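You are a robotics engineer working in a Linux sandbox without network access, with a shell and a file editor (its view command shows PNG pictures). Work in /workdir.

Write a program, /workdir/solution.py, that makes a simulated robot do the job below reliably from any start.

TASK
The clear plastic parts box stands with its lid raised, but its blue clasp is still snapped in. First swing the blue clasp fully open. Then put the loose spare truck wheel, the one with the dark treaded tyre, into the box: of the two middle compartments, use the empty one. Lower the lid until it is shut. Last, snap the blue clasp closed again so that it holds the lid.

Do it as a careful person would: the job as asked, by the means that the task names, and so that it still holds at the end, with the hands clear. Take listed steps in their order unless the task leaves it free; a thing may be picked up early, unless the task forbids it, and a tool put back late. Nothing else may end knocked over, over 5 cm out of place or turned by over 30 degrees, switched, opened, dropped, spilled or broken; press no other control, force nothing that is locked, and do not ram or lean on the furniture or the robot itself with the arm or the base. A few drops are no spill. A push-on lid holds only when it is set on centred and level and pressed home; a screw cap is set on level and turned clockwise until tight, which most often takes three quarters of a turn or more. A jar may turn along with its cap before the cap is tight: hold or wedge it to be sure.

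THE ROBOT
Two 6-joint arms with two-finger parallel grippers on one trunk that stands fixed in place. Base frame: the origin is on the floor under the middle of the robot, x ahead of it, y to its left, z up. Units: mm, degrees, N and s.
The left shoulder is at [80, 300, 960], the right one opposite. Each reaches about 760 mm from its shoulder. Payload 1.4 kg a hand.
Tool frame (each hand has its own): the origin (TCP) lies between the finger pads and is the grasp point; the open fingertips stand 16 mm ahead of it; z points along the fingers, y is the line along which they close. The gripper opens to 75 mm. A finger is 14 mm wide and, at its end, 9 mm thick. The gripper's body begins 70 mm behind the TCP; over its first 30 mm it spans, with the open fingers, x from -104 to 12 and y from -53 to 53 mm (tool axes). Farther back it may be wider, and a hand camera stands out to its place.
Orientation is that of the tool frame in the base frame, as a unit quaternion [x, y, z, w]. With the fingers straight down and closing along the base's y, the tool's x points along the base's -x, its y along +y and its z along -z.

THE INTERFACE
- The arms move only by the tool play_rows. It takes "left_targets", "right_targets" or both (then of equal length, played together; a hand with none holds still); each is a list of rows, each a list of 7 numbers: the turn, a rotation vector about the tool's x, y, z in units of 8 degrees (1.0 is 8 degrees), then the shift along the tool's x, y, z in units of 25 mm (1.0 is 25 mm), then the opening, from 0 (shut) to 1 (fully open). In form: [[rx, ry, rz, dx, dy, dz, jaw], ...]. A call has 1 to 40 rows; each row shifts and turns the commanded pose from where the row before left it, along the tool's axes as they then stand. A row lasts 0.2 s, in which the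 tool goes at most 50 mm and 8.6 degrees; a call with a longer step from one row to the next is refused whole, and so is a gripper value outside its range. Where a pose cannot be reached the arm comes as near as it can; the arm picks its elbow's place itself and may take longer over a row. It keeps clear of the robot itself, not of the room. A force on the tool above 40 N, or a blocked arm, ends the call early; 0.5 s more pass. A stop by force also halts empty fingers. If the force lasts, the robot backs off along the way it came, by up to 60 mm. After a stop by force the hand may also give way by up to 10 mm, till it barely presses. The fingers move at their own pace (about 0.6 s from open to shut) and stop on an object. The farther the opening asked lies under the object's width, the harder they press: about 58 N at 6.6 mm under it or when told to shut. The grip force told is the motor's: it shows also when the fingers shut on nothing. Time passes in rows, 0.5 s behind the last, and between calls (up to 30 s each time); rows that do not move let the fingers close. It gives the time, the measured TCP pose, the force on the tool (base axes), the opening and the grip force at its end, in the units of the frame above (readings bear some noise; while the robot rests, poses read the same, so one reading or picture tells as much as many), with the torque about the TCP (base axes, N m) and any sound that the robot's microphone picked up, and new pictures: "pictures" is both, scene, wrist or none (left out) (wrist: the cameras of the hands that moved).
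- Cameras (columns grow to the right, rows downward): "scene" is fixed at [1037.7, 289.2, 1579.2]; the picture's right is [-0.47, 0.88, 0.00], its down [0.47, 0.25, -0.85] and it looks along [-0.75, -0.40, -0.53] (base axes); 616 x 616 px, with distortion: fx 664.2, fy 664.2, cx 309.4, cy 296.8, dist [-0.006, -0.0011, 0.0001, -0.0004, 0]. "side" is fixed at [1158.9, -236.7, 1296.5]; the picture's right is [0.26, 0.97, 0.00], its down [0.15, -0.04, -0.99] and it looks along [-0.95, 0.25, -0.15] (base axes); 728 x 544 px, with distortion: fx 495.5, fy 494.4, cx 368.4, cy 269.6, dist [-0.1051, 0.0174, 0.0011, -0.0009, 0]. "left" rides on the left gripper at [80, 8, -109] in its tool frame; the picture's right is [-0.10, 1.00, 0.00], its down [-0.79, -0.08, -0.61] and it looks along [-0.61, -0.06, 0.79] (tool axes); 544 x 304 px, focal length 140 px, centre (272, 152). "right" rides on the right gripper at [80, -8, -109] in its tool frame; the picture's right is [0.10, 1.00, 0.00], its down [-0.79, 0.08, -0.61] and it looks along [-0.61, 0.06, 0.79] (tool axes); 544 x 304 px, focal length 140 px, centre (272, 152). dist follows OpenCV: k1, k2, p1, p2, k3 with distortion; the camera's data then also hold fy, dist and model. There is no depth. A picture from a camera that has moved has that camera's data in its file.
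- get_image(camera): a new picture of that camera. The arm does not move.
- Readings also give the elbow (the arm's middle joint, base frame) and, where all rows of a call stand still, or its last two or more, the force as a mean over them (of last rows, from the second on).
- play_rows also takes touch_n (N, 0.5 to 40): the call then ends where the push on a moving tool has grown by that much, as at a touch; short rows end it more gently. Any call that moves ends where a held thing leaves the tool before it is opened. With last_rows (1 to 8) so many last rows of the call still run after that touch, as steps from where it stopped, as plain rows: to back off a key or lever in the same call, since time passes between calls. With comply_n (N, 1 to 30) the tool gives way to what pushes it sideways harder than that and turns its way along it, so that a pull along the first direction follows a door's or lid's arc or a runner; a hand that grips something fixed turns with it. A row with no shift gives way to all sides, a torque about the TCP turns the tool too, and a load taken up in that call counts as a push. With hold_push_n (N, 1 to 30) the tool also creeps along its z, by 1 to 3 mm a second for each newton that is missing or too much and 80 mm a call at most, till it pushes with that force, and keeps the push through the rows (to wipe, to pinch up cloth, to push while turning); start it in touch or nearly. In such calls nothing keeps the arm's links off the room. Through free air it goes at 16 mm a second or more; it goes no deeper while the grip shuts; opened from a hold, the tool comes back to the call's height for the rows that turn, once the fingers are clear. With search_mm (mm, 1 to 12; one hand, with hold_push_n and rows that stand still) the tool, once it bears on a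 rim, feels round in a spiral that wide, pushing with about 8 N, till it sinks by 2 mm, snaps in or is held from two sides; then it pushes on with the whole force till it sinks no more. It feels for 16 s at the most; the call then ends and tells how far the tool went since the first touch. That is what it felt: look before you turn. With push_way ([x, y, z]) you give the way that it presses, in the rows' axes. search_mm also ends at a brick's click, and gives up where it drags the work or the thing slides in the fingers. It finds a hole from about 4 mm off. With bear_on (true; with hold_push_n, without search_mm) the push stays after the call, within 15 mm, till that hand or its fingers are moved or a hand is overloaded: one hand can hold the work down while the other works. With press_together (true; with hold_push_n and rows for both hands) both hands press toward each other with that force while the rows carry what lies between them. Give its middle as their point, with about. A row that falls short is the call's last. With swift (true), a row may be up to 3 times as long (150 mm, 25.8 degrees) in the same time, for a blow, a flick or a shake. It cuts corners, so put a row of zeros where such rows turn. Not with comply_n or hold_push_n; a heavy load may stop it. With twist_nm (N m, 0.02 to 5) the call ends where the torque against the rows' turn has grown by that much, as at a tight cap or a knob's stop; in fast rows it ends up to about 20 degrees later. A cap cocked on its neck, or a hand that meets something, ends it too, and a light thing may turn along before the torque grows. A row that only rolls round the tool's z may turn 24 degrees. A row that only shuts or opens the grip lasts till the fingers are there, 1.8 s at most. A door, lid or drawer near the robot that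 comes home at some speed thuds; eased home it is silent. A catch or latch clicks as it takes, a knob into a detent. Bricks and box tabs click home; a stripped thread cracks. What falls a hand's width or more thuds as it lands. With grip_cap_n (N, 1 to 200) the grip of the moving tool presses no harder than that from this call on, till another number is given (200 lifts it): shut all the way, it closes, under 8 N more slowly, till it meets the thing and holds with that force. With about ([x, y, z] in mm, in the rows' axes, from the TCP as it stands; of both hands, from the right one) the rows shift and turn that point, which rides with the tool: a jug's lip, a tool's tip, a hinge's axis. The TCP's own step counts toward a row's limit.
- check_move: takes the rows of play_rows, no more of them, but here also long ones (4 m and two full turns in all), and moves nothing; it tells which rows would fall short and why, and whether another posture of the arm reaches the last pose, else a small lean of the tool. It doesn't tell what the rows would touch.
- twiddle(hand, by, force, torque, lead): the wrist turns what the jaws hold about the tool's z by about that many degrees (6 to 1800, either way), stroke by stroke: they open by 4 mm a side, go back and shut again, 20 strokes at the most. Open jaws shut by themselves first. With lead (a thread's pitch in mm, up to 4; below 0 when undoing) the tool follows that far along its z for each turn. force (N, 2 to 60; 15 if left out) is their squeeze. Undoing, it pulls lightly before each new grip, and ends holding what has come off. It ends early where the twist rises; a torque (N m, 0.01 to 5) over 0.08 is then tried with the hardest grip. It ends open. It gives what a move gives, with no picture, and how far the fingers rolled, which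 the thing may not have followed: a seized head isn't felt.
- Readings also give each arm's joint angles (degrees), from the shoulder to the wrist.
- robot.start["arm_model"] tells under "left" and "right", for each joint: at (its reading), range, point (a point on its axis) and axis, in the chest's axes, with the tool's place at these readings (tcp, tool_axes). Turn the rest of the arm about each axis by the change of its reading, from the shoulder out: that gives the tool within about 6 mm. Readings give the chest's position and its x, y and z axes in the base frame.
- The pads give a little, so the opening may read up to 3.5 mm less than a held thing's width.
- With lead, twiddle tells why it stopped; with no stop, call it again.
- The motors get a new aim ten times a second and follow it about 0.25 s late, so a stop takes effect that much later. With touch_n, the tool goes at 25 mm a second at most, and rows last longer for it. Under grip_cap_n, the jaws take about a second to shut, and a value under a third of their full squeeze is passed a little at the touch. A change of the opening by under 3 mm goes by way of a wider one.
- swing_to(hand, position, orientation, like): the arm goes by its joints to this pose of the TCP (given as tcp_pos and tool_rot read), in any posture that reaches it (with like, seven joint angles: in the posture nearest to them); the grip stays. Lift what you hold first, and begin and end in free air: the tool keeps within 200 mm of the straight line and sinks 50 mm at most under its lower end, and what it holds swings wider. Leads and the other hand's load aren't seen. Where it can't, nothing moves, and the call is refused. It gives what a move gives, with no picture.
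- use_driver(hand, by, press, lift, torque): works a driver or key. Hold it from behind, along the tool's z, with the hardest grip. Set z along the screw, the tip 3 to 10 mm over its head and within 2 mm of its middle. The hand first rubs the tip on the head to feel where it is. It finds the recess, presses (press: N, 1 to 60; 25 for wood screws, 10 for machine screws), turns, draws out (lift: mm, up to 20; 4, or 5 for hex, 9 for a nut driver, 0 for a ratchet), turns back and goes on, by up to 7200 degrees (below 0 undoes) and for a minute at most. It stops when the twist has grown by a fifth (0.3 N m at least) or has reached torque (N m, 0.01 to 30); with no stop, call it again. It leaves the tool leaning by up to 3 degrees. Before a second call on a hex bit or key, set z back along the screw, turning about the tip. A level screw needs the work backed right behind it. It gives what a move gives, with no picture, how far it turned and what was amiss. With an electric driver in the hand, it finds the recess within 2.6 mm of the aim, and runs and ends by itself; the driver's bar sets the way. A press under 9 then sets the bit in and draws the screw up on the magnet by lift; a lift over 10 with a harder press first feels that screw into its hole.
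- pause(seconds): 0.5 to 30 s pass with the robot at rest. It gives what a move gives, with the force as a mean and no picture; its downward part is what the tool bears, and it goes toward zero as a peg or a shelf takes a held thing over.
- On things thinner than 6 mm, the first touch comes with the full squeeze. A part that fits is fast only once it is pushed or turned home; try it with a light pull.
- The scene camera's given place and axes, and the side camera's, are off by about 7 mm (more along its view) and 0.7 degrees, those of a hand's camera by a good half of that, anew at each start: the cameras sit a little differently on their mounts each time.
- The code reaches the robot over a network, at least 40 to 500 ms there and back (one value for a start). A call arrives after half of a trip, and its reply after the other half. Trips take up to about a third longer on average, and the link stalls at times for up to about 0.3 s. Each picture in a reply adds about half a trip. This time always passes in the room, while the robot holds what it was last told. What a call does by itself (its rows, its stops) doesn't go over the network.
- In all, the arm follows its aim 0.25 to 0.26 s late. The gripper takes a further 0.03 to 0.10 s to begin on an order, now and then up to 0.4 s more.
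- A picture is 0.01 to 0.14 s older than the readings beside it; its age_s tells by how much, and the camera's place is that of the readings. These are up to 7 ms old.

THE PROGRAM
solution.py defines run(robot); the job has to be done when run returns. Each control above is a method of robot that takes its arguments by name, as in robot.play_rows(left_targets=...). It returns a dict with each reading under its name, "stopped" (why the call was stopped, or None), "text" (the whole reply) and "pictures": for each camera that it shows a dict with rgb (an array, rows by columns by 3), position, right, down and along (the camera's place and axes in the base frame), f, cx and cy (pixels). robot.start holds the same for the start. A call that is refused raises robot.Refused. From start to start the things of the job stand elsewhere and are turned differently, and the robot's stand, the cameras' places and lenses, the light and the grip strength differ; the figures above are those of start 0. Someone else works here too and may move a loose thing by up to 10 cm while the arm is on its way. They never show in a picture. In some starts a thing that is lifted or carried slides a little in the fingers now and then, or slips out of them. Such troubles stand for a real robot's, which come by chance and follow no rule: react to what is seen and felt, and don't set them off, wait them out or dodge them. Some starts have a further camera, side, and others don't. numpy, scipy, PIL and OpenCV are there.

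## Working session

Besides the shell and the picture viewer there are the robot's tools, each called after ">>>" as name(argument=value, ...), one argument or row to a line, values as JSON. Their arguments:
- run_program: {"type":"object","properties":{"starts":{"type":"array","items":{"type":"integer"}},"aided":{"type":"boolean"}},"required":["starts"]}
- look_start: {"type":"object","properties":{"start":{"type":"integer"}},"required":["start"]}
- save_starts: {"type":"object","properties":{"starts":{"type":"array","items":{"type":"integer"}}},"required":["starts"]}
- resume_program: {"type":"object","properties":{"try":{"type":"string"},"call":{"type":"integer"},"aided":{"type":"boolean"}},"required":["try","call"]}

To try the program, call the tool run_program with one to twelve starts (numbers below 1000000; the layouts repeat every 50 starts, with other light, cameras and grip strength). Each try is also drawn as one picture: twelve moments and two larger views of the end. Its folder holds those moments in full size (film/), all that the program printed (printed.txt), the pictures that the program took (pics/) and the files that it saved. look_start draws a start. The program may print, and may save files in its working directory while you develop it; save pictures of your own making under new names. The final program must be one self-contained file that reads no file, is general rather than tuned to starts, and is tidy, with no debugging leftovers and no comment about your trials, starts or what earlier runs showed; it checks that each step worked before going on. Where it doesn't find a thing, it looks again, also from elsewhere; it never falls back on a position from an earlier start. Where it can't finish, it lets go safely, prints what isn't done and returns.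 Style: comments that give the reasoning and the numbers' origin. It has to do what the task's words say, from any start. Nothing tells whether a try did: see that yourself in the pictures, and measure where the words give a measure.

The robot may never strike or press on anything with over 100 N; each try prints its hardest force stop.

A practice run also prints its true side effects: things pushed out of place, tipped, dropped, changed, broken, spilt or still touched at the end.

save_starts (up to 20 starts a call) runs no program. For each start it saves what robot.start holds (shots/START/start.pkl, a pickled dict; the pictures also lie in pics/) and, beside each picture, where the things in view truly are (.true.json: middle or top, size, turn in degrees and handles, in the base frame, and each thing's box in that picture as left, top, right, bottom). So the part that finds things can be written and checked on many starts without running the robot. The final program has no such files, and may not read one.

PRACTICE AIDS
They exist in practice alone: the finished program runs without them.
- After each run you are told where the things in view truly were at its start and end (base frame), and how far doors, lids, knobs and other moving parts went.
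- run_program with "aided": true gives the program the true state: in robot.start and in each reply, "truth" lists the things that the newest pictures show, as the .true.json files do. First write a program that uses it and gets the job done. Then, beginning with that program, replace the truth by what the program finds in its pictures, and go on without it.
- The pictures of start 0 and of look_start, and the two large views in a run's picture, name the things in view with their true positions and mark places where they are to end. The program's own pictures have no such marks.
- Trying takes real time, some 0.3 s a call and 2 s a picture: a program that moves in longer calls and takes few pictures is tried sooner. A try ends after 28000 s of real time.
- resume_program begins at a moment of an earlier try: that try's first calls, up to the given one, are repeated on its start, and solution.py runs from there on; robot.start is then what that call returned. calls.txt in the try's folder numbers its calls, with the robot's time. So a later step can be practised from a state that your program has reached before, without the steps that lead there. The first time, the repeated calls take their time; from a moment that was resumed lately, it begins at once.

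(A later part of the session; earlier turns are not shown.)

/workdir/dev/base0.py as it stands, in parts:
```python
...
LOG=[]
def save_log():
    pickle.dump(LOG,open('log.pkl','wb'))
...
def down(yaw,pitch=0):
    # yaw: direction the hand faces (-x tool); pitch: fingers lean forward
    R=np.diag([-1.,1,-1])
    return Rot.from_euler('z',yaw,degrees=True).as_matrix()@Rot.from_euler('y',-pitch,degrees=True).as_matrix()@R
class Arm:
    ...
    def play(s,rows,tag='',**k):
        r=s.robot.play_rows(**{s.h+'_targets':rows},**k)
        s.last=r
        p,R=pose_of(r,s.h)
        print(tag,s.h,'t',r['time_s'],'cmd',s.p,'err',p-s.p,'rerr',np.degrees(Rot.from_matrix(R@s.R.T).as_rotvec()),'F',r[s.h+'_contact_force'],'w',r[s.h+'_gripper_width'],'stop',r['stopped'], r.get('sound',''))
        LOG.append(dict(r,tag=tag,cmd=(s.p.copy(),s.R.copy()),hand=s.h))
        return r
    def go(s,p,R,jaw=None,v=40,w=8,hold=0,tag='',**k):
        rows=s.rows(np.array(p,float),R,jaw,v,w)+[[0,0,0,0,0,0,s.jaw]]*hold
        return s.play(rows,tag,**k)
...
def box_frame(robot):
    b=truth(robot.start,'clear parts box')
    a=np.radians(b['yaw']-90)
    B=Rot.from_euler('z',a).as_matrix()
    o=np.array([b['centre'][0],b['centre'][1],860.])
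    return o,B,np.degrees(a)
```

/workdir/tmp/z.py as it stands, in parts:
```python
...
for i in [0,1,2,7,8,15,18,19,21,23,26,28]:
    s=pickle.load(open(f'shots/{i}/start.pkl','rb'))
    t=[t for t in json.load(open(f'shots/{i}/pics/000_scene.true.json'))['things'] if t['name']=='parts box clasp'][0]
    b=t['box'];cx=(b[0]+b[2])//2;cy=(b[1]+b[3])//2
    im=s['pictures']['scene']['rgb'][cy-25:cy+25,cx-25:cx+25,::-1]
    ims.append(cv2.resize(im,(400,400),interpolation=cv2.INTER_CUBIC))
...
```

View /workdir/tmp/a.png

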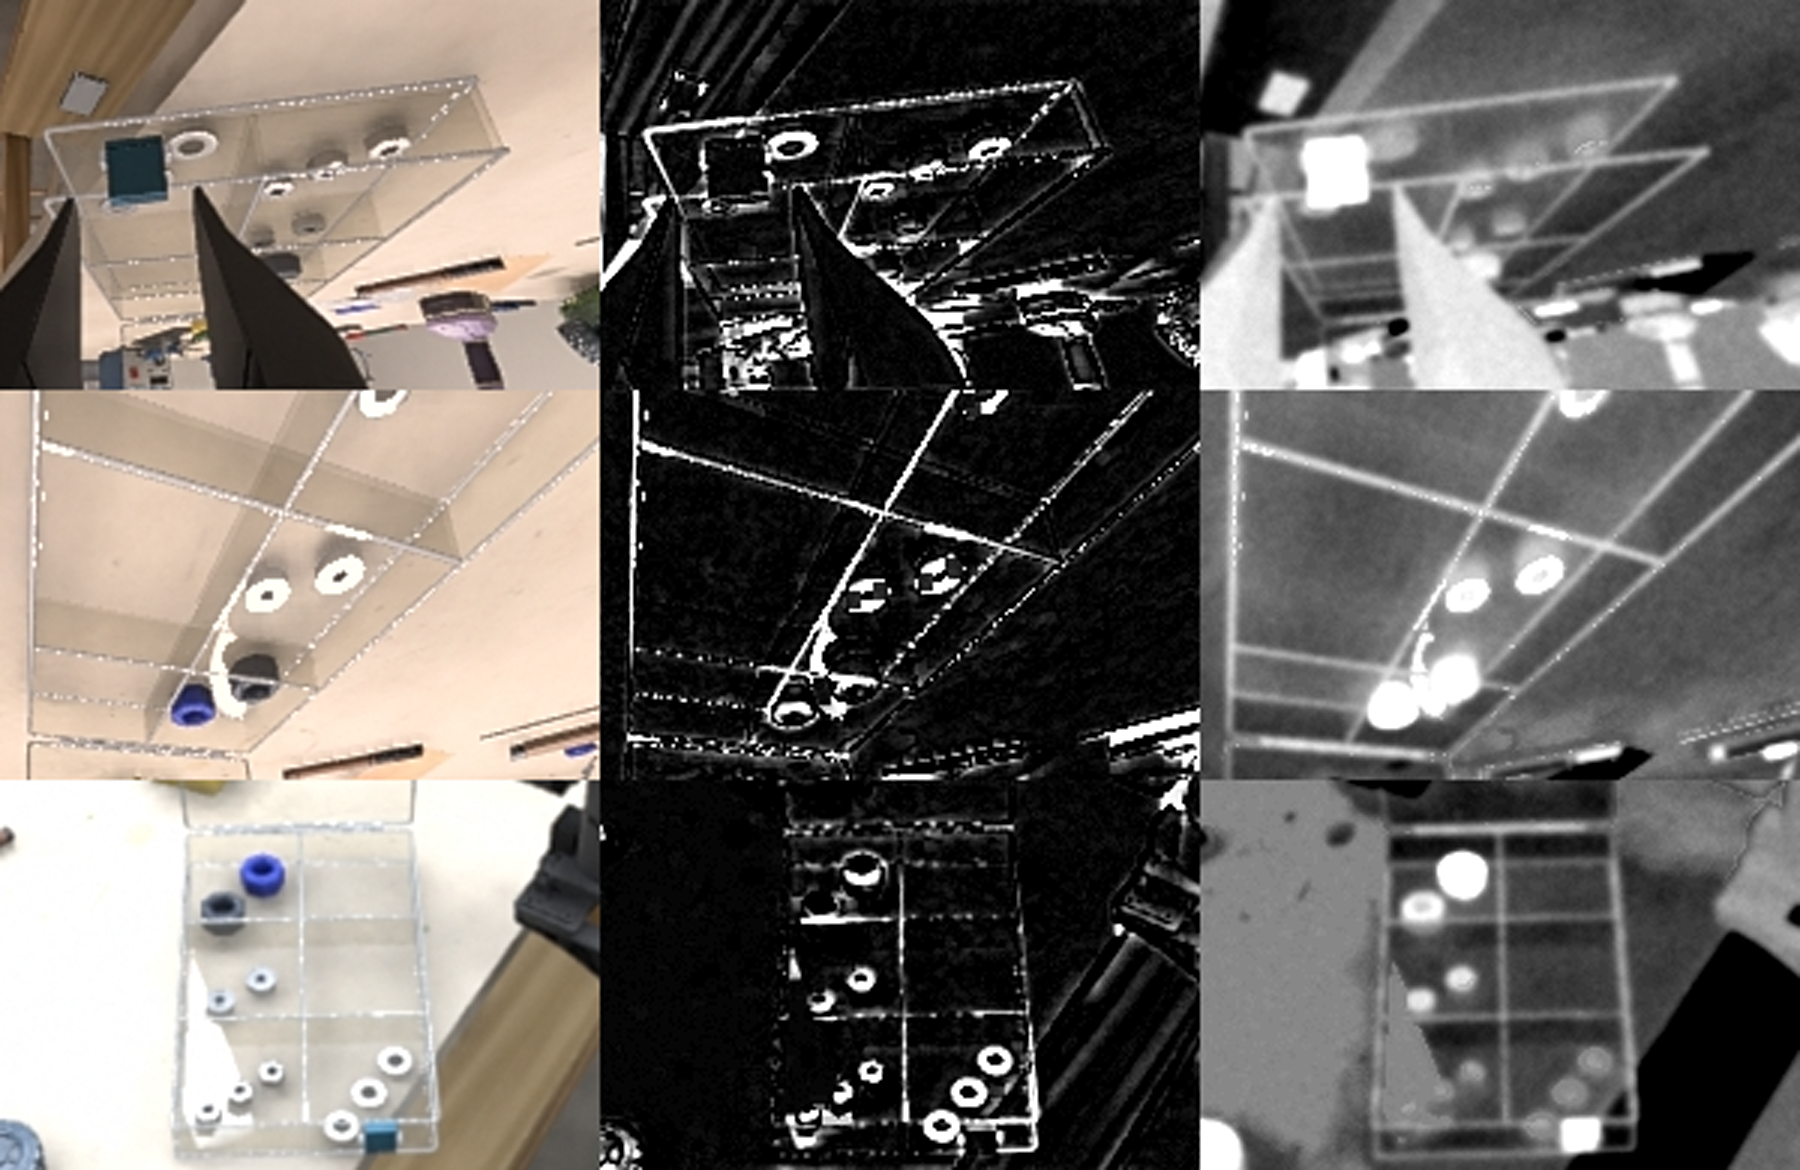

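```bash
cd /workdir; cat > dev/vis0.py <<'E'
import numpy as np, cv2, pickle, json, glob
from scipy.spatial.transform import Rotation as Rot
from scipy.optimize import least_squares
from scipy.ndimage import map_coordinates
np.set_printoptions(precision=2, suppress=True, linewidth=170)
def pose(p,R):
    T=np.eye(4);T[:3,:3]=R;T[:3,3]=p;return T
def cam_pose(pic):
    return pose(pic['position'],Rot.from_matrix(np.array([pic['right'],pic['down'],pic['along']]).T).as_matrix())
def proj(pic,X):
    z=np.maximum(X[...,2],1);x=X[...,0]/z;y=X[...,1]/z
    if 'dist' in pic:
        k1,k2,p1,p2,k3=pic['dist'];r=np.minimum(x*x+y*y,1.5);g=1+r*(k1+r*(k2+r*k3))
        x,y=x*g+2*p1*x*y+p2*(r+2*x*x),y*g+p1*(r+2*y*y)+2*p2*x*y
    return np.stack([pic['f']*x+pic['cx'],pic.get('fy',pic['f'])*y+pic['cy']],-1)
def app(T,P): return P@T[:3,:3].T+T[:3,3]
def chroma(pic):
    a=pic['rgb'].astype(np.float32);return cv2.GaussianBlur(a[...,2]-a[...,0],(0,0),.6)
def peaks(C,x,t,R,half=3,w=2.5):
    n=np.stack([-t[:,1],t[:,0]],1)
    d=np.arange(-R-w,R+w+.01,.5);s=np.arange(-half,half+.1,1.)
    X=x[:,None,None]+n[:,None,None]*d[None,:,None,None]+t[:,None,None]*s[None,None,:,None]
    pr=map_coordinates(C,[X[...,1],X[...,0]],order=1,mode='nearest').mean(2)
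    k=int(w*2);c=pr[:,k:-k];l=pr[:,:-2*k];r=pr[:,2*k:];dd=d[k:-k]
    m=c-(l+r)/2;ok=c-np.maximum(l,r)
    i=np.clip(np.argmax(m*(ok>.5)*np.exp(-.5*(dd/R)**2),1),1,len(dd)-2);a=np.arange(len(x))
    den=m[a,i-1]-2*m[a,i]+m[a,i+1]
    off=dd[i]+.5*np.clip(.5*(m[a,i-1]-m[a,i+1])/np.minimum(den,-1e-3),-1,1)
    return n,off,ok[a,i]
def true_things(i):
    T={}
    for f in glob.glob(f'shots/{i}/pics/*.true.json'):
        for t in json.load(open(f))['things']: T.setdefault(t['name'],t)
    return T
def true_box(i):
    b=true_things(i)['clear parts box']
    return pose([*b['centre'][:2],860],Rot.from_euler('z',b['yaw']-90,degrees=True).as_matrix())
def dT(x): return pose(x[:3],Rot.from_rotvec(np.radians(x[3:6])).as_matrix())
E
cat > tmp/calib.py <<'E'
import sys;sys.path.insert(0,'dev')
from vis0 import *
from scipy.sparse import lil_matrix
names='U V Zt Ub Vb Zb D Zd Vl Lu0 Lz0 Lu1 Lz1'.split()
g0=np.array([141.5,89,35,141.5,89,2,47,33,89,-143.5,39,-118.5,322])
def segs(g):
    U,V,Zt,Ub,Vb,Zb,D,Zd,Vl,a,b,c,d=g;S=[]
    for (u,v,z) in [(U,V,Zt),(Ub,Vb,Zb)]:
        S+=[[(u,-v,z),(u,v,z)],[(-u,v,z),(u,v,z)],[(-u,-v,z),(u,-v,z)]]
    S+=[[(-Ub,-Vb,Zb),(-Ub,Vb,Zb)],[(-U,0,Zd),(U,0,Zd)],[(D,-V,Zd),(D,V,Zd)],[(-D,-V,Zd),(-D,V,Zd)]]
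    S+=[[(a,Vl,b),(c,Vl,d)],[(a,-Vl,b),(c,-Vl,d)],[(c,-Vl,d),(c,Vl,d)]]
    return np.array(S,float)
s=np.linspace(.06,.94,16)
def pts(g):
    S=segs(g);return (S[:,:1]+(S[:,1:]-S[:,:1])*s[None,:,None]).reshape(-1,3),np.repeat(S[:,1]-S[:,0],len(s),0)
V=[]
for i in range(50):
    pic=pickle.load(open(f'shots/{i}/start.pkl','rb'))['pictures']['scene']
    C=chroma(pic);T=np.linalg.inv(cam_pose(pic))@true_box(i)
    P,D=pts(g0);x=proj(pic,app(T,P));t=proj(pic,app(T,P+D*.01))-x;t/=np.linalg.norm(t,axis=1)[:,None];n=np.c_[-t[:,1],t[:,0]]
    best=(-1,)
    f=lambda X:cv2.remap(C,X[...,0].astype('f4'),X[...,1].astype('f4'),1)
    sh=np.stack(np.meshgrid(np.arange(-25,26),np.arange(-25,26)),-1).reshape(-1,1,2)
    X=x[None]+sh; sc=np.clip(f(X)-np.maximum(f(X+3*n),f(X-3*n)),0,4).mean(1);k=sc.argmax();d=sh[k,0]
    T=dT([0,0,0,-np.degrees(d[1]/pic['f']),np.degrees(d[0]/pic['f']),0])@T
    V.append(dict(pic=pic,C=C,T=T,T0=np.linalg.inv(cam_pose(pic))@true_box(i),i=i))
g=g0.copy()
for it,R in enumerate([4,3,3,2,2,2]):
    P,D=pts(g)
    for v in V:
        x=proj(v['pic'],app(v['T'],P));t=proj(v['pic'],app(v['T'],P+D*.01))-x;t/=np.linalg.norm(t,axis=1)[:,None]
        n,off,st=peaks(v['C'],x,t,R);v['m']=(st>1.5)&(abs(off)<R-.3)&(x>4).all(1)&(x<612).all(1);v['n']=n;v['x']=x+n*off[:,None]
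    def res(p):
        P,_=pts(p[:len(g)]);o=[]
        for k,v in enumerate(V):
            T=v['T']@dT(p[len(g)+6*k:][:6])
            e=np.linalg.inv(v['T0'])@T
            o+=[((proj(v['pic'],app(T,P))-v['x'])*v['n']).sum(1)[v['m']],[(np.linalg.norm(T[:3,3])-np.linalg.norm(v['T0'][:3,3]))/20]]
        o.append([(p[2]-35)*10]);return np.concatenate(o)
    N=sum(v['m'].sum()+1 for v in V)+1;Sp=lil_matrix((N,len(g)+6*len(V)),dtype=int);Sp[:,:len(g)]=1;a=0
    for k,v in enumerate(V): b=a+v['m'].sum()+1;Sp[a:b,len(g)+6*k:len(g)+6*k+6]=1;a=b
    r=least_squares(res,np.r_[g,np.zeros(6*len(V))],jac_sparsity=Sp,loss='cauchy',f_scale=.5,x_scale='jac',max_nfev=25)
    g=r.x[:len(g)]
    for k,v in enumerate(V): v['T']=v['T']@dT(r.x[len(g)+6*k:][:6])
    print(dict(zip(names,g.round(1).tolist())),np.median(abs(r.fun)),N)
E=np.array([np.r_[(cam_pose(v['pic'])@v['T'])[:3,3]-true_box(v['i'])[:3,3],Rot.from_matrix((cam_pose(v['pic'])@v['T'])[:3,:3]@true_box(v['i'])[:3,:3].T).as_rotvec()*57.3] for v in V])
print(E.mean(0),E.std(0),abs(E).max(0))
pickle.dump([(v['i'],v['T']) for v in V],open('tmp/sceneT.pkl','wb'))
E
time python3 tmp/calib.py
```

```text
{'U': 141.4, 'V': 88.9, 'Zt': 35.0, 'Ub': 141.2, 'Vb': 88.8, 'Zb': 1.1, 'D': 47.5, 'Zd': 34.3, 'Vl': 89.0, 'Lu0': -144.0, 'Lz0': 47.4, 'Lu1': -118.9, 'Lz1': 322.6} 0.1393401845843117 8897
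{'U': 141.3, 'V': 88.8, 'Zt': 35.0, 'Ub': 141.2, 'Vb': 88.8, 'Zb': 1.1, 'D': 47.5, 'Zd': 34.3, 'Vl': 88.9, 'Lu0': -144.0, 'Lz0': 47.6, 'Lu1': -119.1, 'Lz1': 322.8} 0.12201502188614186 8975
{'U': 141.3, 'V': 88.8, 'Zt': 35.0, 'Ub': 141.2, 'Vb': 88.7, 'Zb': 1.1, 'D': 47.5, 'Zd': 34.3, 'Vl': 88.9, 'Lu0': -144.0, 'Lz0': 47.9, 'Lu1': -119.2, 'Lz1': 322.8} 0.1103766451956699 8967
{'U': 141.3, 'V': 88.8, 'Zt': 35.0, 'Ub': 141.2, 'Vb': 88.7, 'Zb': 1.1, 'D': 47.5, 'Zd': 34.3, 'Vl': 88.9, 'Lu0': -144.0, 'Lz0': 47.2, 'Lu1': -119.3, 'Lz1': 322.7} 0.10002008515305803 8765
{'U': 141.3, 'V': 88.8, 'Zt': 35.0, 'Ub': 141.2, 'Vb': 88.7, 'Zb': 1.1, 'D': 47.5, 'Zd': 34.3, 'Vl': 88.9, 'Lu0': -144.0, 'Lz0': 46.9, 'Lu1': -119.4, 'Lz1': 322.6} 0.0942223158301721 8770
{'U': 141.3, 'V': 88.8, 'Zt': 35.0, 'Ub': 141.2, 'Vb': 88.7, 'Zb': 1.1, 'D': 47.5, 'Zd': 34.3, 'Vl': 88.9, 'Lu0': -144.0, 'Lz0': 46.6, 'Lu1': -119.4, 'Lz1': 322.5} 0.09042147546564143 8769
[ 0.76 -0.5   1.1  -0.06 -0.02  0.03] [8.95 8.73 5.17 0.46 0.44 0.46] [20.86 30.95 12.09  1.27  1.68  1.39]
real	0m20.318s
user	0m18.395s
sys	0m2.181s
```

```bash
cd /workdir; cat > dev/p1_geom.py <<'E'
"""Open the parts box's clasp, stow the spare wheel, lower the lid, snap the clasp shut.

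Units are mm and degrees. Poses are 4x4 matrices.

Box frame: origin on the bench under the middle of the box, u along the box
from the hinge to the clasp, v across it toward the clasp's side, z up.

The arms' readings are several mm and degrees off, more than a 22 mm clasp
allows. So each hand finds its own true pose by fitting the box's wireframe
in its camera, and every fine move is a correction of what that fit shows.
"""
import cv2
import numpy as np
from scipy.ndimage import map_coordinates
from scipy.optimize import least_squares
from scipy.spatial.transform import Rotation

# The box is 285 x 180 x 36 mm. These are the middle lines of its 2.4 mm rims.
RIM_U, RIM_V, RIM_Z, FOOT_Z = 141.3, 88.8, 35.0, 1.1
DIVIDER_U, DIVIDER_Z = 47.5, 34.3
FLOOR_Z = 3.5
HINGE = np.array([-144.0, 0.0, 37.0])
LID_LENGTH = 286.5

rng = np.random.default_rng(0)


class Failed(Exception):
    """A step could not be brought about."""


# ---------------------------------------------------------------- geometry

def pose(position=(0, 0, 0), rotation=np.eye(3)):
    T = np.eye(4)
    T[:3, :3], T[:3, 3] = rotation, position
    return T


def turn(axis, degrees):
    return Rotation.from_euler(axis, degrees, degrees=True).as_matrix()


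def inv(T):
    return pose(-T[:3, :3].T @ T[:3, 3], T[:3, :3].T)


def apply(T, points):
    """Points moved by one pose, or by each of a stack of poses."""
    points = np.asarray(points, float)
    if T.ndim == 2:
        return points @ T[:3, :3].T + T[:3, 3]
    return points @ T[:, :3, :3].transpose(0, 2, 1) + T[:, None, :3, 3]


def motion(steps):
    """Poses from rows of [shift, rotation vector]."""
    steps = np.asarray(steps, float)
    T = np.zeros(steps.shape[:-1] + (4, 4))
    T[..., :3, :3] = Rotation.from_rotvec(steps[..., 3:], degrees=True).as_matrix()
    T[..., :3, 3], T[..., 3, 3] = steps[..., :3], 1
    return T


def step_of(T):
    return np.r_[T[:3, 3], Rotation.from_matrix(T[:3, :3]).as_rotvec(degrees=True)]


def unit(vectors):
    return vectors / np.maximum(np.linalg.norm(vectors, axis=-1, keepdims=True), 1e-9)


def heading(vector):
    return np.degrees(np.arctan2(vector[1], vector[0]))


def wrap(degrees):
    return (degrees + 180) % 360 - 180


class Wires:
    """Straight edges, sampled as points that each stand for a short stretch."""

    def __init__(self, edges, spacing=12.0):
        self.edges = np.array(edges, float)
        points, stretches = [], []
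        for a, b in self.edges:
            n = max(2, int(np.linalg.norm(b - a) / spacing))
            points.append(a + (b - a) * (np.arange(n)[:, None] + 0.5) / n)
            stretches.append(np.tile((b - a) / n, (n, 1)))
        self.points, self.stretches = np.vstack(points), np.vstack(stretches)


def tray_edges():
    U, V = RIM_U, RIM_V
    edges = [[(-U, 0, DIVIDER_Z), (U, 0, DIVIDER_Z)]]
    edges += [[(u, -V, DIVIDER_Z), (u, V, DIVIDER_Z)] for u in (-DIVIDER_U, DIVIDER_U)]
    for z in (FOOT_Z, RIM_Z):
        edges += [[(u, -V, z), (u, V, z)] for u in (-U, U)]
        edges += [[(-U, v, z), (U, v, z)] for v in (-V, V)]
    return edges


def lid_pose(angle):
    """The lid's frame: origin on the hinge, x along the lid, z out of its top."""
    return pose(HINGE, turn('y', -angle))


def lid_edges(angle):
    V, L = RIM_V, LID_LENGTH
    corners = apply(lid_pose(angle), [(20, V, 0), (L, V, 0), (L, -V, 0), (20, -V, 0)])
    return [corners[i:i + 2] for i in range(3)]


E
cat > dev/p2_view.py <<'E'
# ------------------------------------------------------------------ vision

class View:
    """One picture with its camera, and the search for the box's rims in it."""

    DIRECTIONS = 12

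    def __init__(self, picture):
        self.picture = picture
        self.rgb = picture['rgb'].astype(np.float32)
        self.height, self.width = self.rgb.shape[:2]
        axes = np.array([picture['right'], picture['down'], picture['along']]).T
        self.pose = pose(picture['position'], Rotation.from_matrix(axes).as_matrix())
        self.f = np.array([picture['f'], picture.get('fy', picture['f'])])
        self.centre = np.array([picture['cx'], picture['cy']])
        self.dist = np.array(picture.get('dist', np.zeros(5)), float)
        # The rims are bluish and all behind them is warm or grey, so blue minus
        # red shows them as even lines, whether lit, glinting or overexposed.
        self.blue = cv2.GaussianBlur(self.rgb[..., 2] - self.rgb[..., 0], (0, 0), 0.6)
        self.grey = self.rgb.mean(2)
        self._ridges = {}

    def project(self, points):
        """Pixels of points given in the camera's frame; far outside if behind it."""
        depth = points[..., 2:]
        xy = np.where(depth > 10, points[..., :2] / np.maximum(depth, 10), 1e3)
        if self.dist.any():
            k1, k2, p1, p2, k3 = self.dist
            x, y = xy[..., 0], xy[..., 1]
            r = np.minimum(x * x + y * y, 1.5)
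            g = 1 + r * (k1 + r * (k2 + r * k3))
            xy = np.stack([x * g + 2 * p1 * x * y + p2 * (r + 2 * x * x),
                           y * g + p1 * (r + 2 * y * y) + 2 * p2 * x * y], -1)
        return xy * self.f + self.centre

    def ray(self, pixel):
        """The unit ray through a pixel, in the camera's frame."""
        ray = np.r_[(np.asarray(pixel, float) - self.centre) / self.f, 1.0]
        for _ in range(5):
            ray[:2] += (pixel - self.project(ray * 100)) / self.f
        return unit(ray)

    def inside(self, pixels, margin=3):
        return ((pixels >= margin) & (pixels < (self.width - margin, self.height - margin))).all(-1)

    def ridges(self, blur):
        """Per line direction: how much each pixel looks like a rim (0 to 1)."""
        if not self._ridges:
            along, maps = np.arange(-4, 4.1, 0.5), []
            # Rims are never dark; the fingers and the tyre, which also have thin parts, are.
            lit = cv2.GaussianBlur(self.grey, (0, 0), 0.7) > 0.33 * np.percentile(self.grey, 90)
            for angle in np.arange(self.DIRECTIONS) * np.pi / self.DIRECTIONS:
                t = np.array([np.cos(angle), np.sin(angle)])
                lines = []
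                for side in (0, -3, 3):
                    xy = 8 + along[:, None] * t + side * np.array([-t[1], t[0]])
                    grid = np.maximum(0, 1 - abs(np.arange(17) - xy[:, :, None]))
                    kernel = np.float32(grid[:, 1].T @ grid[:, 0] / len(along))
                    lines.append(cv2.filter2D(self.blue, -1, kernel))
                # Rims stand 4 to 20 levels above both sides; the grain is about 1.
                maps.append(lit * np.clip((lines[0] - np.maximum(*lines[1:]) - 0.7) / 3.5, 0, 1))
            self._ridges[0] = np.array(maps, np.float32)
        if blur not in self._ridges:
            self._ridges[blur] = np.array([cv2.GaussianBlur(m, (0, 0), blur) * max(1, blur)
                                           for m in self._ridges[0]]).clip(0, 1)
        return self._ridges[blur]

    def trace(self, T, wires):
        """Where the wires lie in the picture: pixels, and pixel stretches."""
        pixels = self.project(apply(T, wires.points))
        return pixels, self.project(apply(T, wires.points + 0.1 * wires.stretches)) * 10 - pixels * 10

    def support(self, T, wires, blur=0):
        """Pixels of rim found along the wires at pose(s) T, and pixels of wire in view."""
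        pixels, stretches = self.trace(T, wires)
        length = np.minimum(np.linalg.norm(stretches, axis=-1), 14) * self.inside(pixels)
        way = np.arctan2(stretches[..., 1], stretches[..., 0]) * self.DIRECTIONS / np.pi
        x, y = (np.rint(pixels[..., i].clip(0, n - 1)).astype(int)
                for i, n in enumerate((self.width, self.height)))
        found = self.ridges(blur)[np.rint(way).astype(int) % self.DIRECTIONS, y, x]
        return (found * length).sum(-1), length.sum(-1)

    def rim_points(self, T, wires, reach):
        """The nearest rim across each wire point: indices, pixels, normals and weights."""
        pixels, stretches = self.trace(T, wires)
        index = np.flatnonzero(self.inside(pixels, 5))
        pixels, stretches = pixels[index], stretches[index]
        t = unit(stretches)
        normal = t[:, ::-1] * (-1, 1)
        across = np.arange(-reach - 2.5, reach + 2.6, 0.5)
        grid = (pixels[:, None, None] + normal[:, None, None] * across[:, None, None]
                + t[:, None, None] * np.arange(-3, 4)[:, None])
        profile = map_coordinates(self.blue, [grid[..., 1], grid[..., 0]], order=1, mode='nearest').mean(2)
        left, middle, right, across = profile[:, :-10], profile[:, 5:-5], profile[:, 10:], across[5:-5]
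        bump, clear = middle - (left + right) / 2, middle - np.maximum(left, right)
        best = np.argmax(np.minimum(bump, 4 + 0.3 * bump) * (clear > 0.5) * np.exp(-0.5 * (across / reach) ** 2), 1)
        rows, k = np.arange(len(index)), best.clip(1, len(across) - 2)
        a, b, c = (bump[rows, k + d] for d in (-1, 0, 1))
        offset = across[k] + 0.5 * np.clip(0.5 * (a - c) / np.minimum(a - 2 * b + c, -1e-3), -1, 1)
        good = (clear[rows, k] > 1.5) & (k == best)
        weight = np.sqrt(np.minimum(np.linalg.norm(stretches, axis=1), 7) / 7)
        return index[good], (pixels + normal * offset[:, None])[good], normal[good], weight[good]

    def polish(self, place, spread, start, wires, reaches):
        """Least squares on the rims. place(x) is the box in the camera; x has the prior 0 +- spread."""
        x, covariance = start.copy(), np.diag(spread ** 2)
        nudges = np.vstack([np.zeros(6), 0.01 * np.eye(6)])
        for reach in reaches:
            index, pixels, normal, weight = self.rim_points(place(x), wires, reach)
            for _ in range(3):
                misses = ((self.project(apply(place(x + nudges), wires.points[index])) - pixels) * normal).sum(-1)
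                slope = (misses[1:] - misses[0]).T / 0.01
                # Rim points are good to 0.4 px; far ones are other lines and count little.
                w = (weight / 0.4) ** 2 / (1 + (misses[0] / (0.22 * reach)) ** 2)
                covariance = np.linalg.inv(slope.T * w @ slope + np.diag(spread ** -2.0))
                x -= covariance @ (slope.T * w @ misses[0] + x / spread ** 2)
        return x, covariance

    def fit(self, place, spread, wires):
        """The best x for place(x): a coarse-to-fine search over the prior, then a polish."""
        spread = np.asarray(spread, float)
        coarse = Wires(wires.edges, 24.0)

        def worth(x, wires, blur):
            found, length = self.support(place(x), wires, blur)
            return found - 0.15 * length - 4 * ((x / spread) ** 2).sum(-1)

        xs = rng.normal(size=(5000, 6)) * spread
        for blur, keep, shake in ((4, 60, 0.3), (2.5, 30, 0.15), (1.5, 6, 0)):
            xs = xs[np.argsort(-worth(xs, coarse, blur))[:keep]]
            if shake:
                xs = np.vstack([xs, np.repeat(xs, 40, 0) + rng.normal(size=(40 * keep, 6)) * spread * shake])
        fits = [self.polish(place, spread, x, wires, (5, 4, 3, 2, 2)) for x in [np.zeros(6), *xs]]
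        x, covariance = max(fits, key=lambda fit: worth(fit[0], wires, 0))
        found, length = self.support(place(x), wires)
        return x, covariance, found, found / max(length, 1)


E
cat > dev/dbg.py <<'E'
import pickle,json,glob
np.set_printoptions(precision=1, suppress=True, linewidth=170)
def draw(view,T,edges,sc=2,col=(0,0,255),im=None):
    if im is None: im=cv2.resize(view.picture['rgb'][:,:,::-1].copy(),None,fx=sc,fy=sc,interpolation=cv2.INTER_CUBIC)
    w=Wires(edges,8)
    for p in view.project(apply(T,w.points)):
        if view.inside(p,0): cv2.circle(im,tuple(np.rint((p+.5)*sc-.5).astype(int).tolist()),1,col,-1)
    return im
def sheet(ims,cols,path):
    H=max(i.shape[0] for i in ims);Wd=max(i.shape[1] for i in ims)
    ims=[cv2.copyMakeBorder(i,0,H-i.shape[0],0,Wd-i.shape[1],0) for i in ims]
    while len(ims)%cols: ims.append(ims[0]*0)
    cv2.imwrite(path,np.vstack([np.hstack(ims[r:r+cols]) for r in range(0,len(ims),cols)]))
def true_things(i):
    T={}
    for f in glob.glob(f'/workdir/shots/{i}/pics/*.true.json'):
        for t in json.load(open(f))['things']: T.setdefault(t['name'],t)
    return T
def true_box(i):
    b=true_things(i%50)['clear parts box']
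    return pose([*b['centre'][:2],860],turn('z',b['yaw']-90))
def read_pose(r,h): return pose(r[h+'_tcp_pos'],Rotation.from_quat(r[h+'_tool_rot']).as_matrix())
E
cat > tmp/t.py <<'E'
import time
for f in ['p1_geom','p2_view','dbg']: exec(open(f'dev/{f}.py').read())
log=pickle.load(open('runs/006_start2/log.pkl','rb'));B=true_box(2);ims=[]
W=Wires(tray_edges()+lid_edges(85))
for r in log[1:]:
    h=r['hand']
    if h not in r['pictures']: continue
    v=View(r['pictures'][h]);tool=read_pose(r,h);mount=inv(tool)@v.pose
    Bt=inv(tool)@B
    place=lambda x: inv(mount)@motion(x)@Bt
    t=time.time();x,C,found,frac=v.fit(place,[15,15,15,4,4,4],W)
    true=B@inv(motion(x)@Bt)
    print(r['tag'],h,'dp',true[:3,3]-tool[:3,3],'drot',step_of(true@inv(tool))[3:],'tool',step_of(inv(tool)@true),'sd',np.sqrt(np.diag(C)).round(1),int(found),round(frac,2),round(time.time()-t,1))
    ims.append(draw(v,place(x),W.edges,1.2))
sheet(ims,3,'tmp/a.png')
E
python3 tmp/t.py
```

```text
over left dp [-4.1 -2.8  7.4] drot [-0.7 -1.3 -0.8] tool [-3.9 -4.9 -6.3 -0.2 -1.3  1. ] sd [0.3 0.6 0.7 0.2 0.1 0.1] 599 0.53 1.8
over2 left dp [-4.6 -1.7  6.7] drot [-1.3 -1.8 -0.9] tool [-2.6 -4.8 -6.2 -0.2 -2.1  1.2] sd [0.2 0.4 0.4 0.1 0.1 0.1] 697 0.57 1.3
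over3 left dp [-4.4 -1.6  6.6] drot [-1.3 -1.8 -1. ] tool [-2.5 -4.6 -6.3 -0.2 -2.1  1.2] sd [0.2 0.5 0.5 0.2 0.1 0.1] 550 0.45 1.3
closed left dp [-4.5 -2.2  6.6] drot [-1.2 -1.8 -0.8] tool [-2.9 -5.  -5.9 -0.4 -1.9  1.2] sd [0.3 0.4 0.5 0.2 0.1 0.1] 541 0.46 1.3
comp left dp [ 1.1 -8.5 31.9] drot [-3.5 -4.2 -1.2] tool [-22.6  -6.2 -23.3   1.   -5.5   0.8] sd [0.2 0.2 0.3 0.1 0.1 0.1] 892 0.64 1.4
pitch45 left dp [-14.1   1.9  -5.6] drot [ 0.1  0.2 -1. ] tool [12.1 -8.6 -3.9  0.8  0.2  0.7] sd [0.3 0.7 0.6 0.2 0.1 0.1] 465 0.49 1.4
r1 right dp [ 3.  -5.6 -3.3] drot [-3.7 -0.3  2.2] tool [ 2.2 -6.4  2.5  1.5  1.8 -3.7] sd [0.2 0.4 0.5 0.1 0.1 0.1] 886 0.61 1.3
r2 right dp [ 4.7 -7.6 -5.7] drot [-4.  -1.   1.7] tool [ 5.2 -8.7  3.   1.6  2.  -3.6] sd [0.3 0.3 0.5 0.1 0.1 0.1] 837 0.52 1.4
r3 right dp [ 2.3 -0.2 -9.5] drot [-3.2  0.7  1.1] tool [ 7.1 -1.   6.6  0.5  1.8 -2.9] sd [0.8 0.3 0.8 0.1 0.1 0.1] 748 0.78 1.3
```

View /workdir/tmp/a.png

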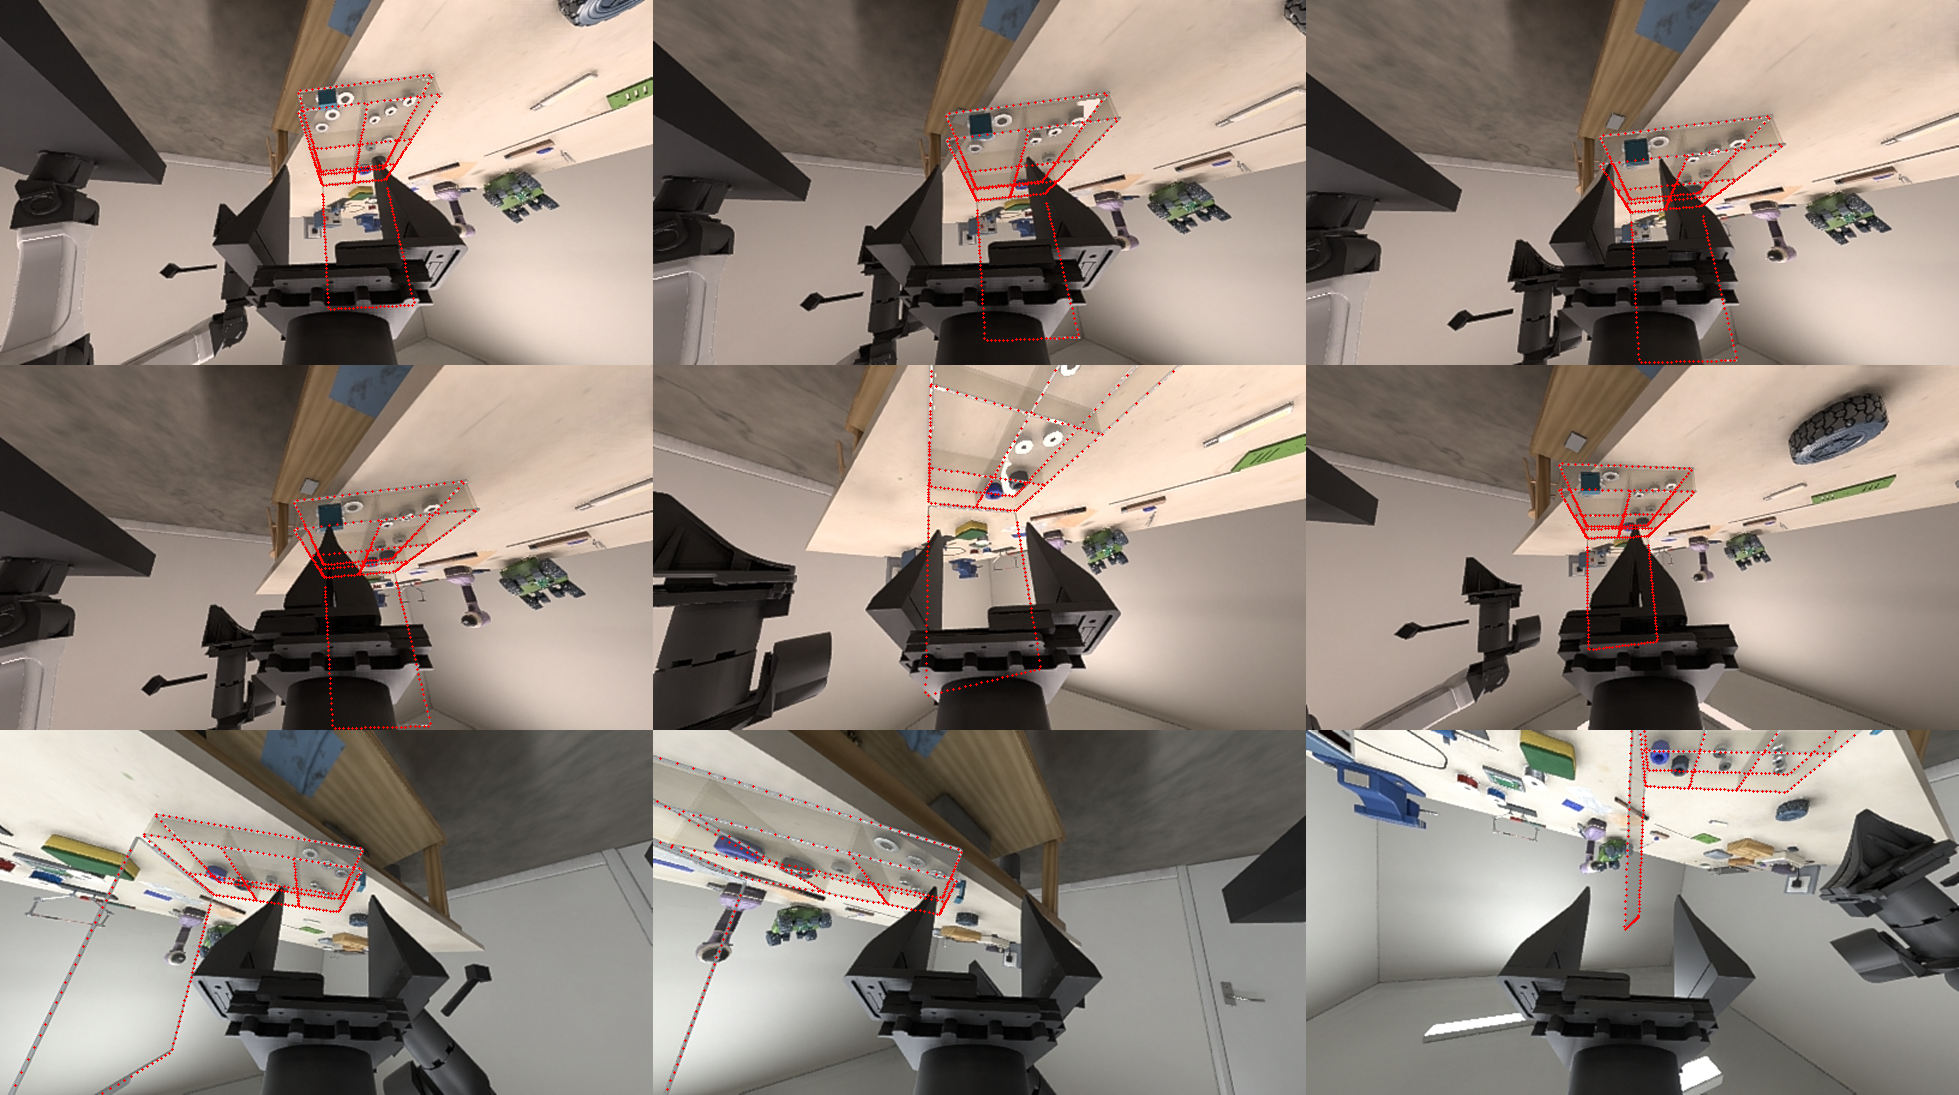

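```bash
cd /workdir; cat > tmp/t.py <<'E'
for f in ['p1_geom','p2_view','dbg']: exec(open(f'dev/{f}.py').read())
ims=[]
for i in [0,1,2,3,5,7,11,12]:
    s=pickle.load(open(f'shots/{i}/start.pkl','rb'))
    v=View(s['pictures']['left']);mount=inv(read_pose(s,'left'))@v.pose
    if i<3: print(step_of(mount),v.f)
    im=(255*(v.rgb[110:270,170:400,::-1]/255)**.6).astype('u1');im=cv2.resize(im,None,fx=2,fy=2,interpolation=cv2.INTER_CUBIC)
    for p in v.project(apply(inv(mount),[(0,37.5,16),(0,-37.5,16),(0,0,0),(7,37.5,16),(7,-37.5,16)])):
        cv2.circle(im,tuple(np.rint((p-(170,110)+.5)*2-.5).astype(int).tolist()),1,(0,0,255),-1)
    ims.append(im)
a=cv2.imread('runs/006_start2/pics/013_right.png')[55:175,420:544]
ims.append(cv2.resize((255*(a/255)**.6).astype('u1'),None,fx=2.66,fy=2.66,interpolation=cv2.INTER_CUBIC))
a=cv2.imread('runs/006_start2/pics/011_right.png')[105:165,225:300]
ims.append(cv2.resize(a,None,fx=5.3,fy=5.3,interpolation=cv2.INTER_CUBIC))
a=cv2.imread('runs/006_start2/pics/005_left.png')[100:160,235:320]
ims.append(cv2.resize(a,None,fx=5.3,fy=5.3,interpolation=cv2.INTER_CUBIC))
a=cv2.imread('runs/006_start2/pics/006_left.png')[100:160,235:320]
ims.append(cv2.resize(a,None,fx=5.3,fy=5.3,interpolation=cv2.INTER_CUBIC))
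sheet(ims,4,'tmp/a.png')
E
python3 tmp/t.py
```

```text
[  79.8    7.4 -108.8  -28.4  -31.4   91.7] [140.3 140.3]
[  79.4    7.6 -109.1  -28.4  -31.4   91.7] [140.3 140.3]
[  80.6    7.8 -109.   -28.3  -31.3   91.7] [140.3 140.3]
```

View /workdir/tmp/a.png

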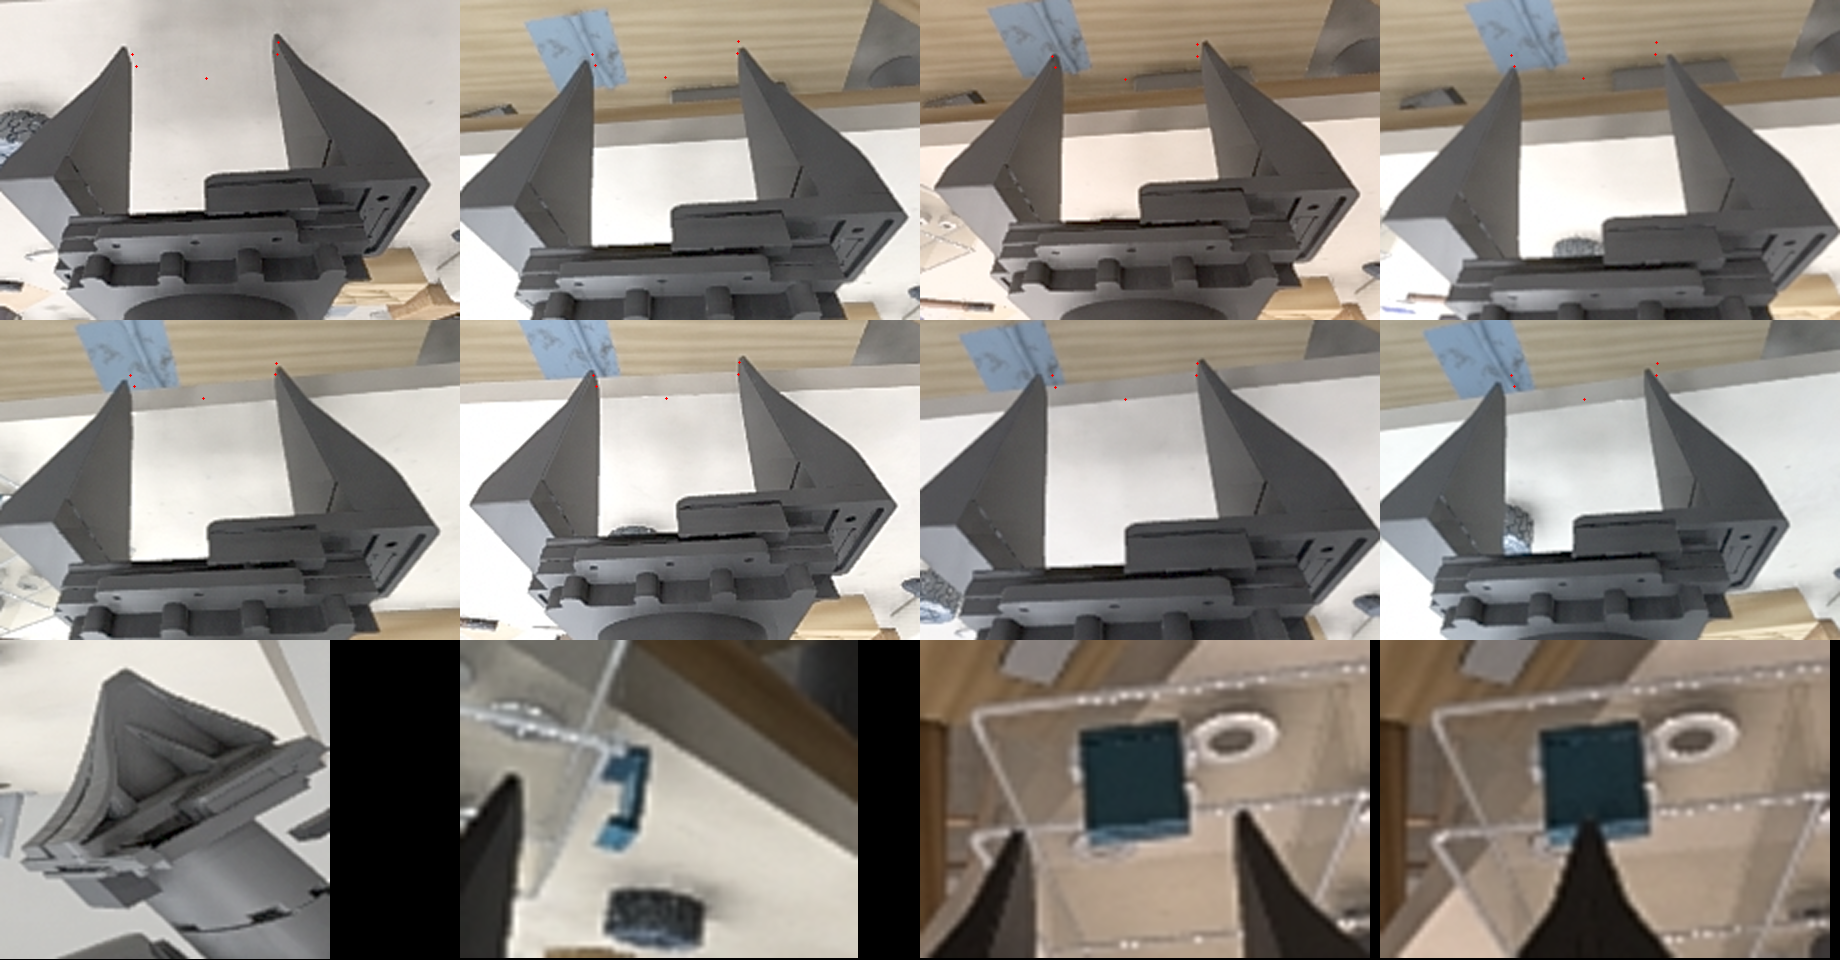

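```bash
cd /workdir; sed -i "s/^        print(tag,s.h/        0 and print(tag,s.h/" dev/base0.py; cat dev/base0.py - > solution.py <<'E'
def run(robot):
    LOG.append(robot.start)
    o,B,a=box_frame(robot)
    W=lambda u,v,z:o+B@np.array([u,v,z])
    L=Arm(robot,'left');Rr=Arm(robot,'right')
    def again(A,tag):
        r=robot.get_image(camera=A.h);LOG.append(dict(r,tag=tag,hand=A.h))
    L.go(L.p+[0,0,80],L.R,tag='up')
    Rr.go(Rr.p+[-30,0,80],Rr.R,tag='up')
    L.go([440,300,940],down(0,0))
    for j in (1,.75,.5,.25,0): L.go(L.p,L.R,jaw=j,hold=3,tag='jaw',pictures='wrist')
    R=down(a+180,30)
    L.go(W(180,50,120),R,jaw=1,tag='over',pictures='wrist');again(L,'again')
    L.go(W(165,50,70),R,tag='over2',pictures='wrist');again(L,'again')
    L.go(W(150,50,120),R,tag='up')
    L.go(W(30,45,130),down(-40,45),tag='comp',pictures='wrist');again(L,'again');again(L,'again')
    L.go(W(0,45,90),down(-45,45),tag='comp2',pictures='wrist',hold=2);again(L,'again')
    L.go(W(30,45,130),down(-40,45),tag='comp',pictures='wrist',hold=2)
    L.go(W(200,0,130),down(-45,45),jaw=0,tag='pitch45',pictures='wrist',hold=2)
    L.go(W(200,-40,90),down(-58,30),jaw=0,tag='show',pictures='wrist',hold=2)
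    Rr.go(W(100,150,130),down(32,35),jaw=1,tag='r1',pictures='wrist',hold=2)
    Rr.go(W(190,30,110),down(40,35),jaw=1,tag='r2',pictures='both',hold=2)
    Rr.go(W(100,150,130),down(32,35),jaw=1,tag='r1',pictures='wrist',hold=2)
    Rr.go(W(0,45,90),down(25,20),jaw=1,tag='r4',pictures='wrist',hold=2)
    Rr.go(W(0,170,200),down(20,40),jaw=1,tag='r5',pictures='wrist',hold=2)
    Rr.go(W(-100,170,300),down(10,60),jaw=1,tag='r3',pictures='wrist',hold=2)
    print(LOG[8]['text'],LOG[8].keys())
    save_log()
E
```

```text
(no output)
```

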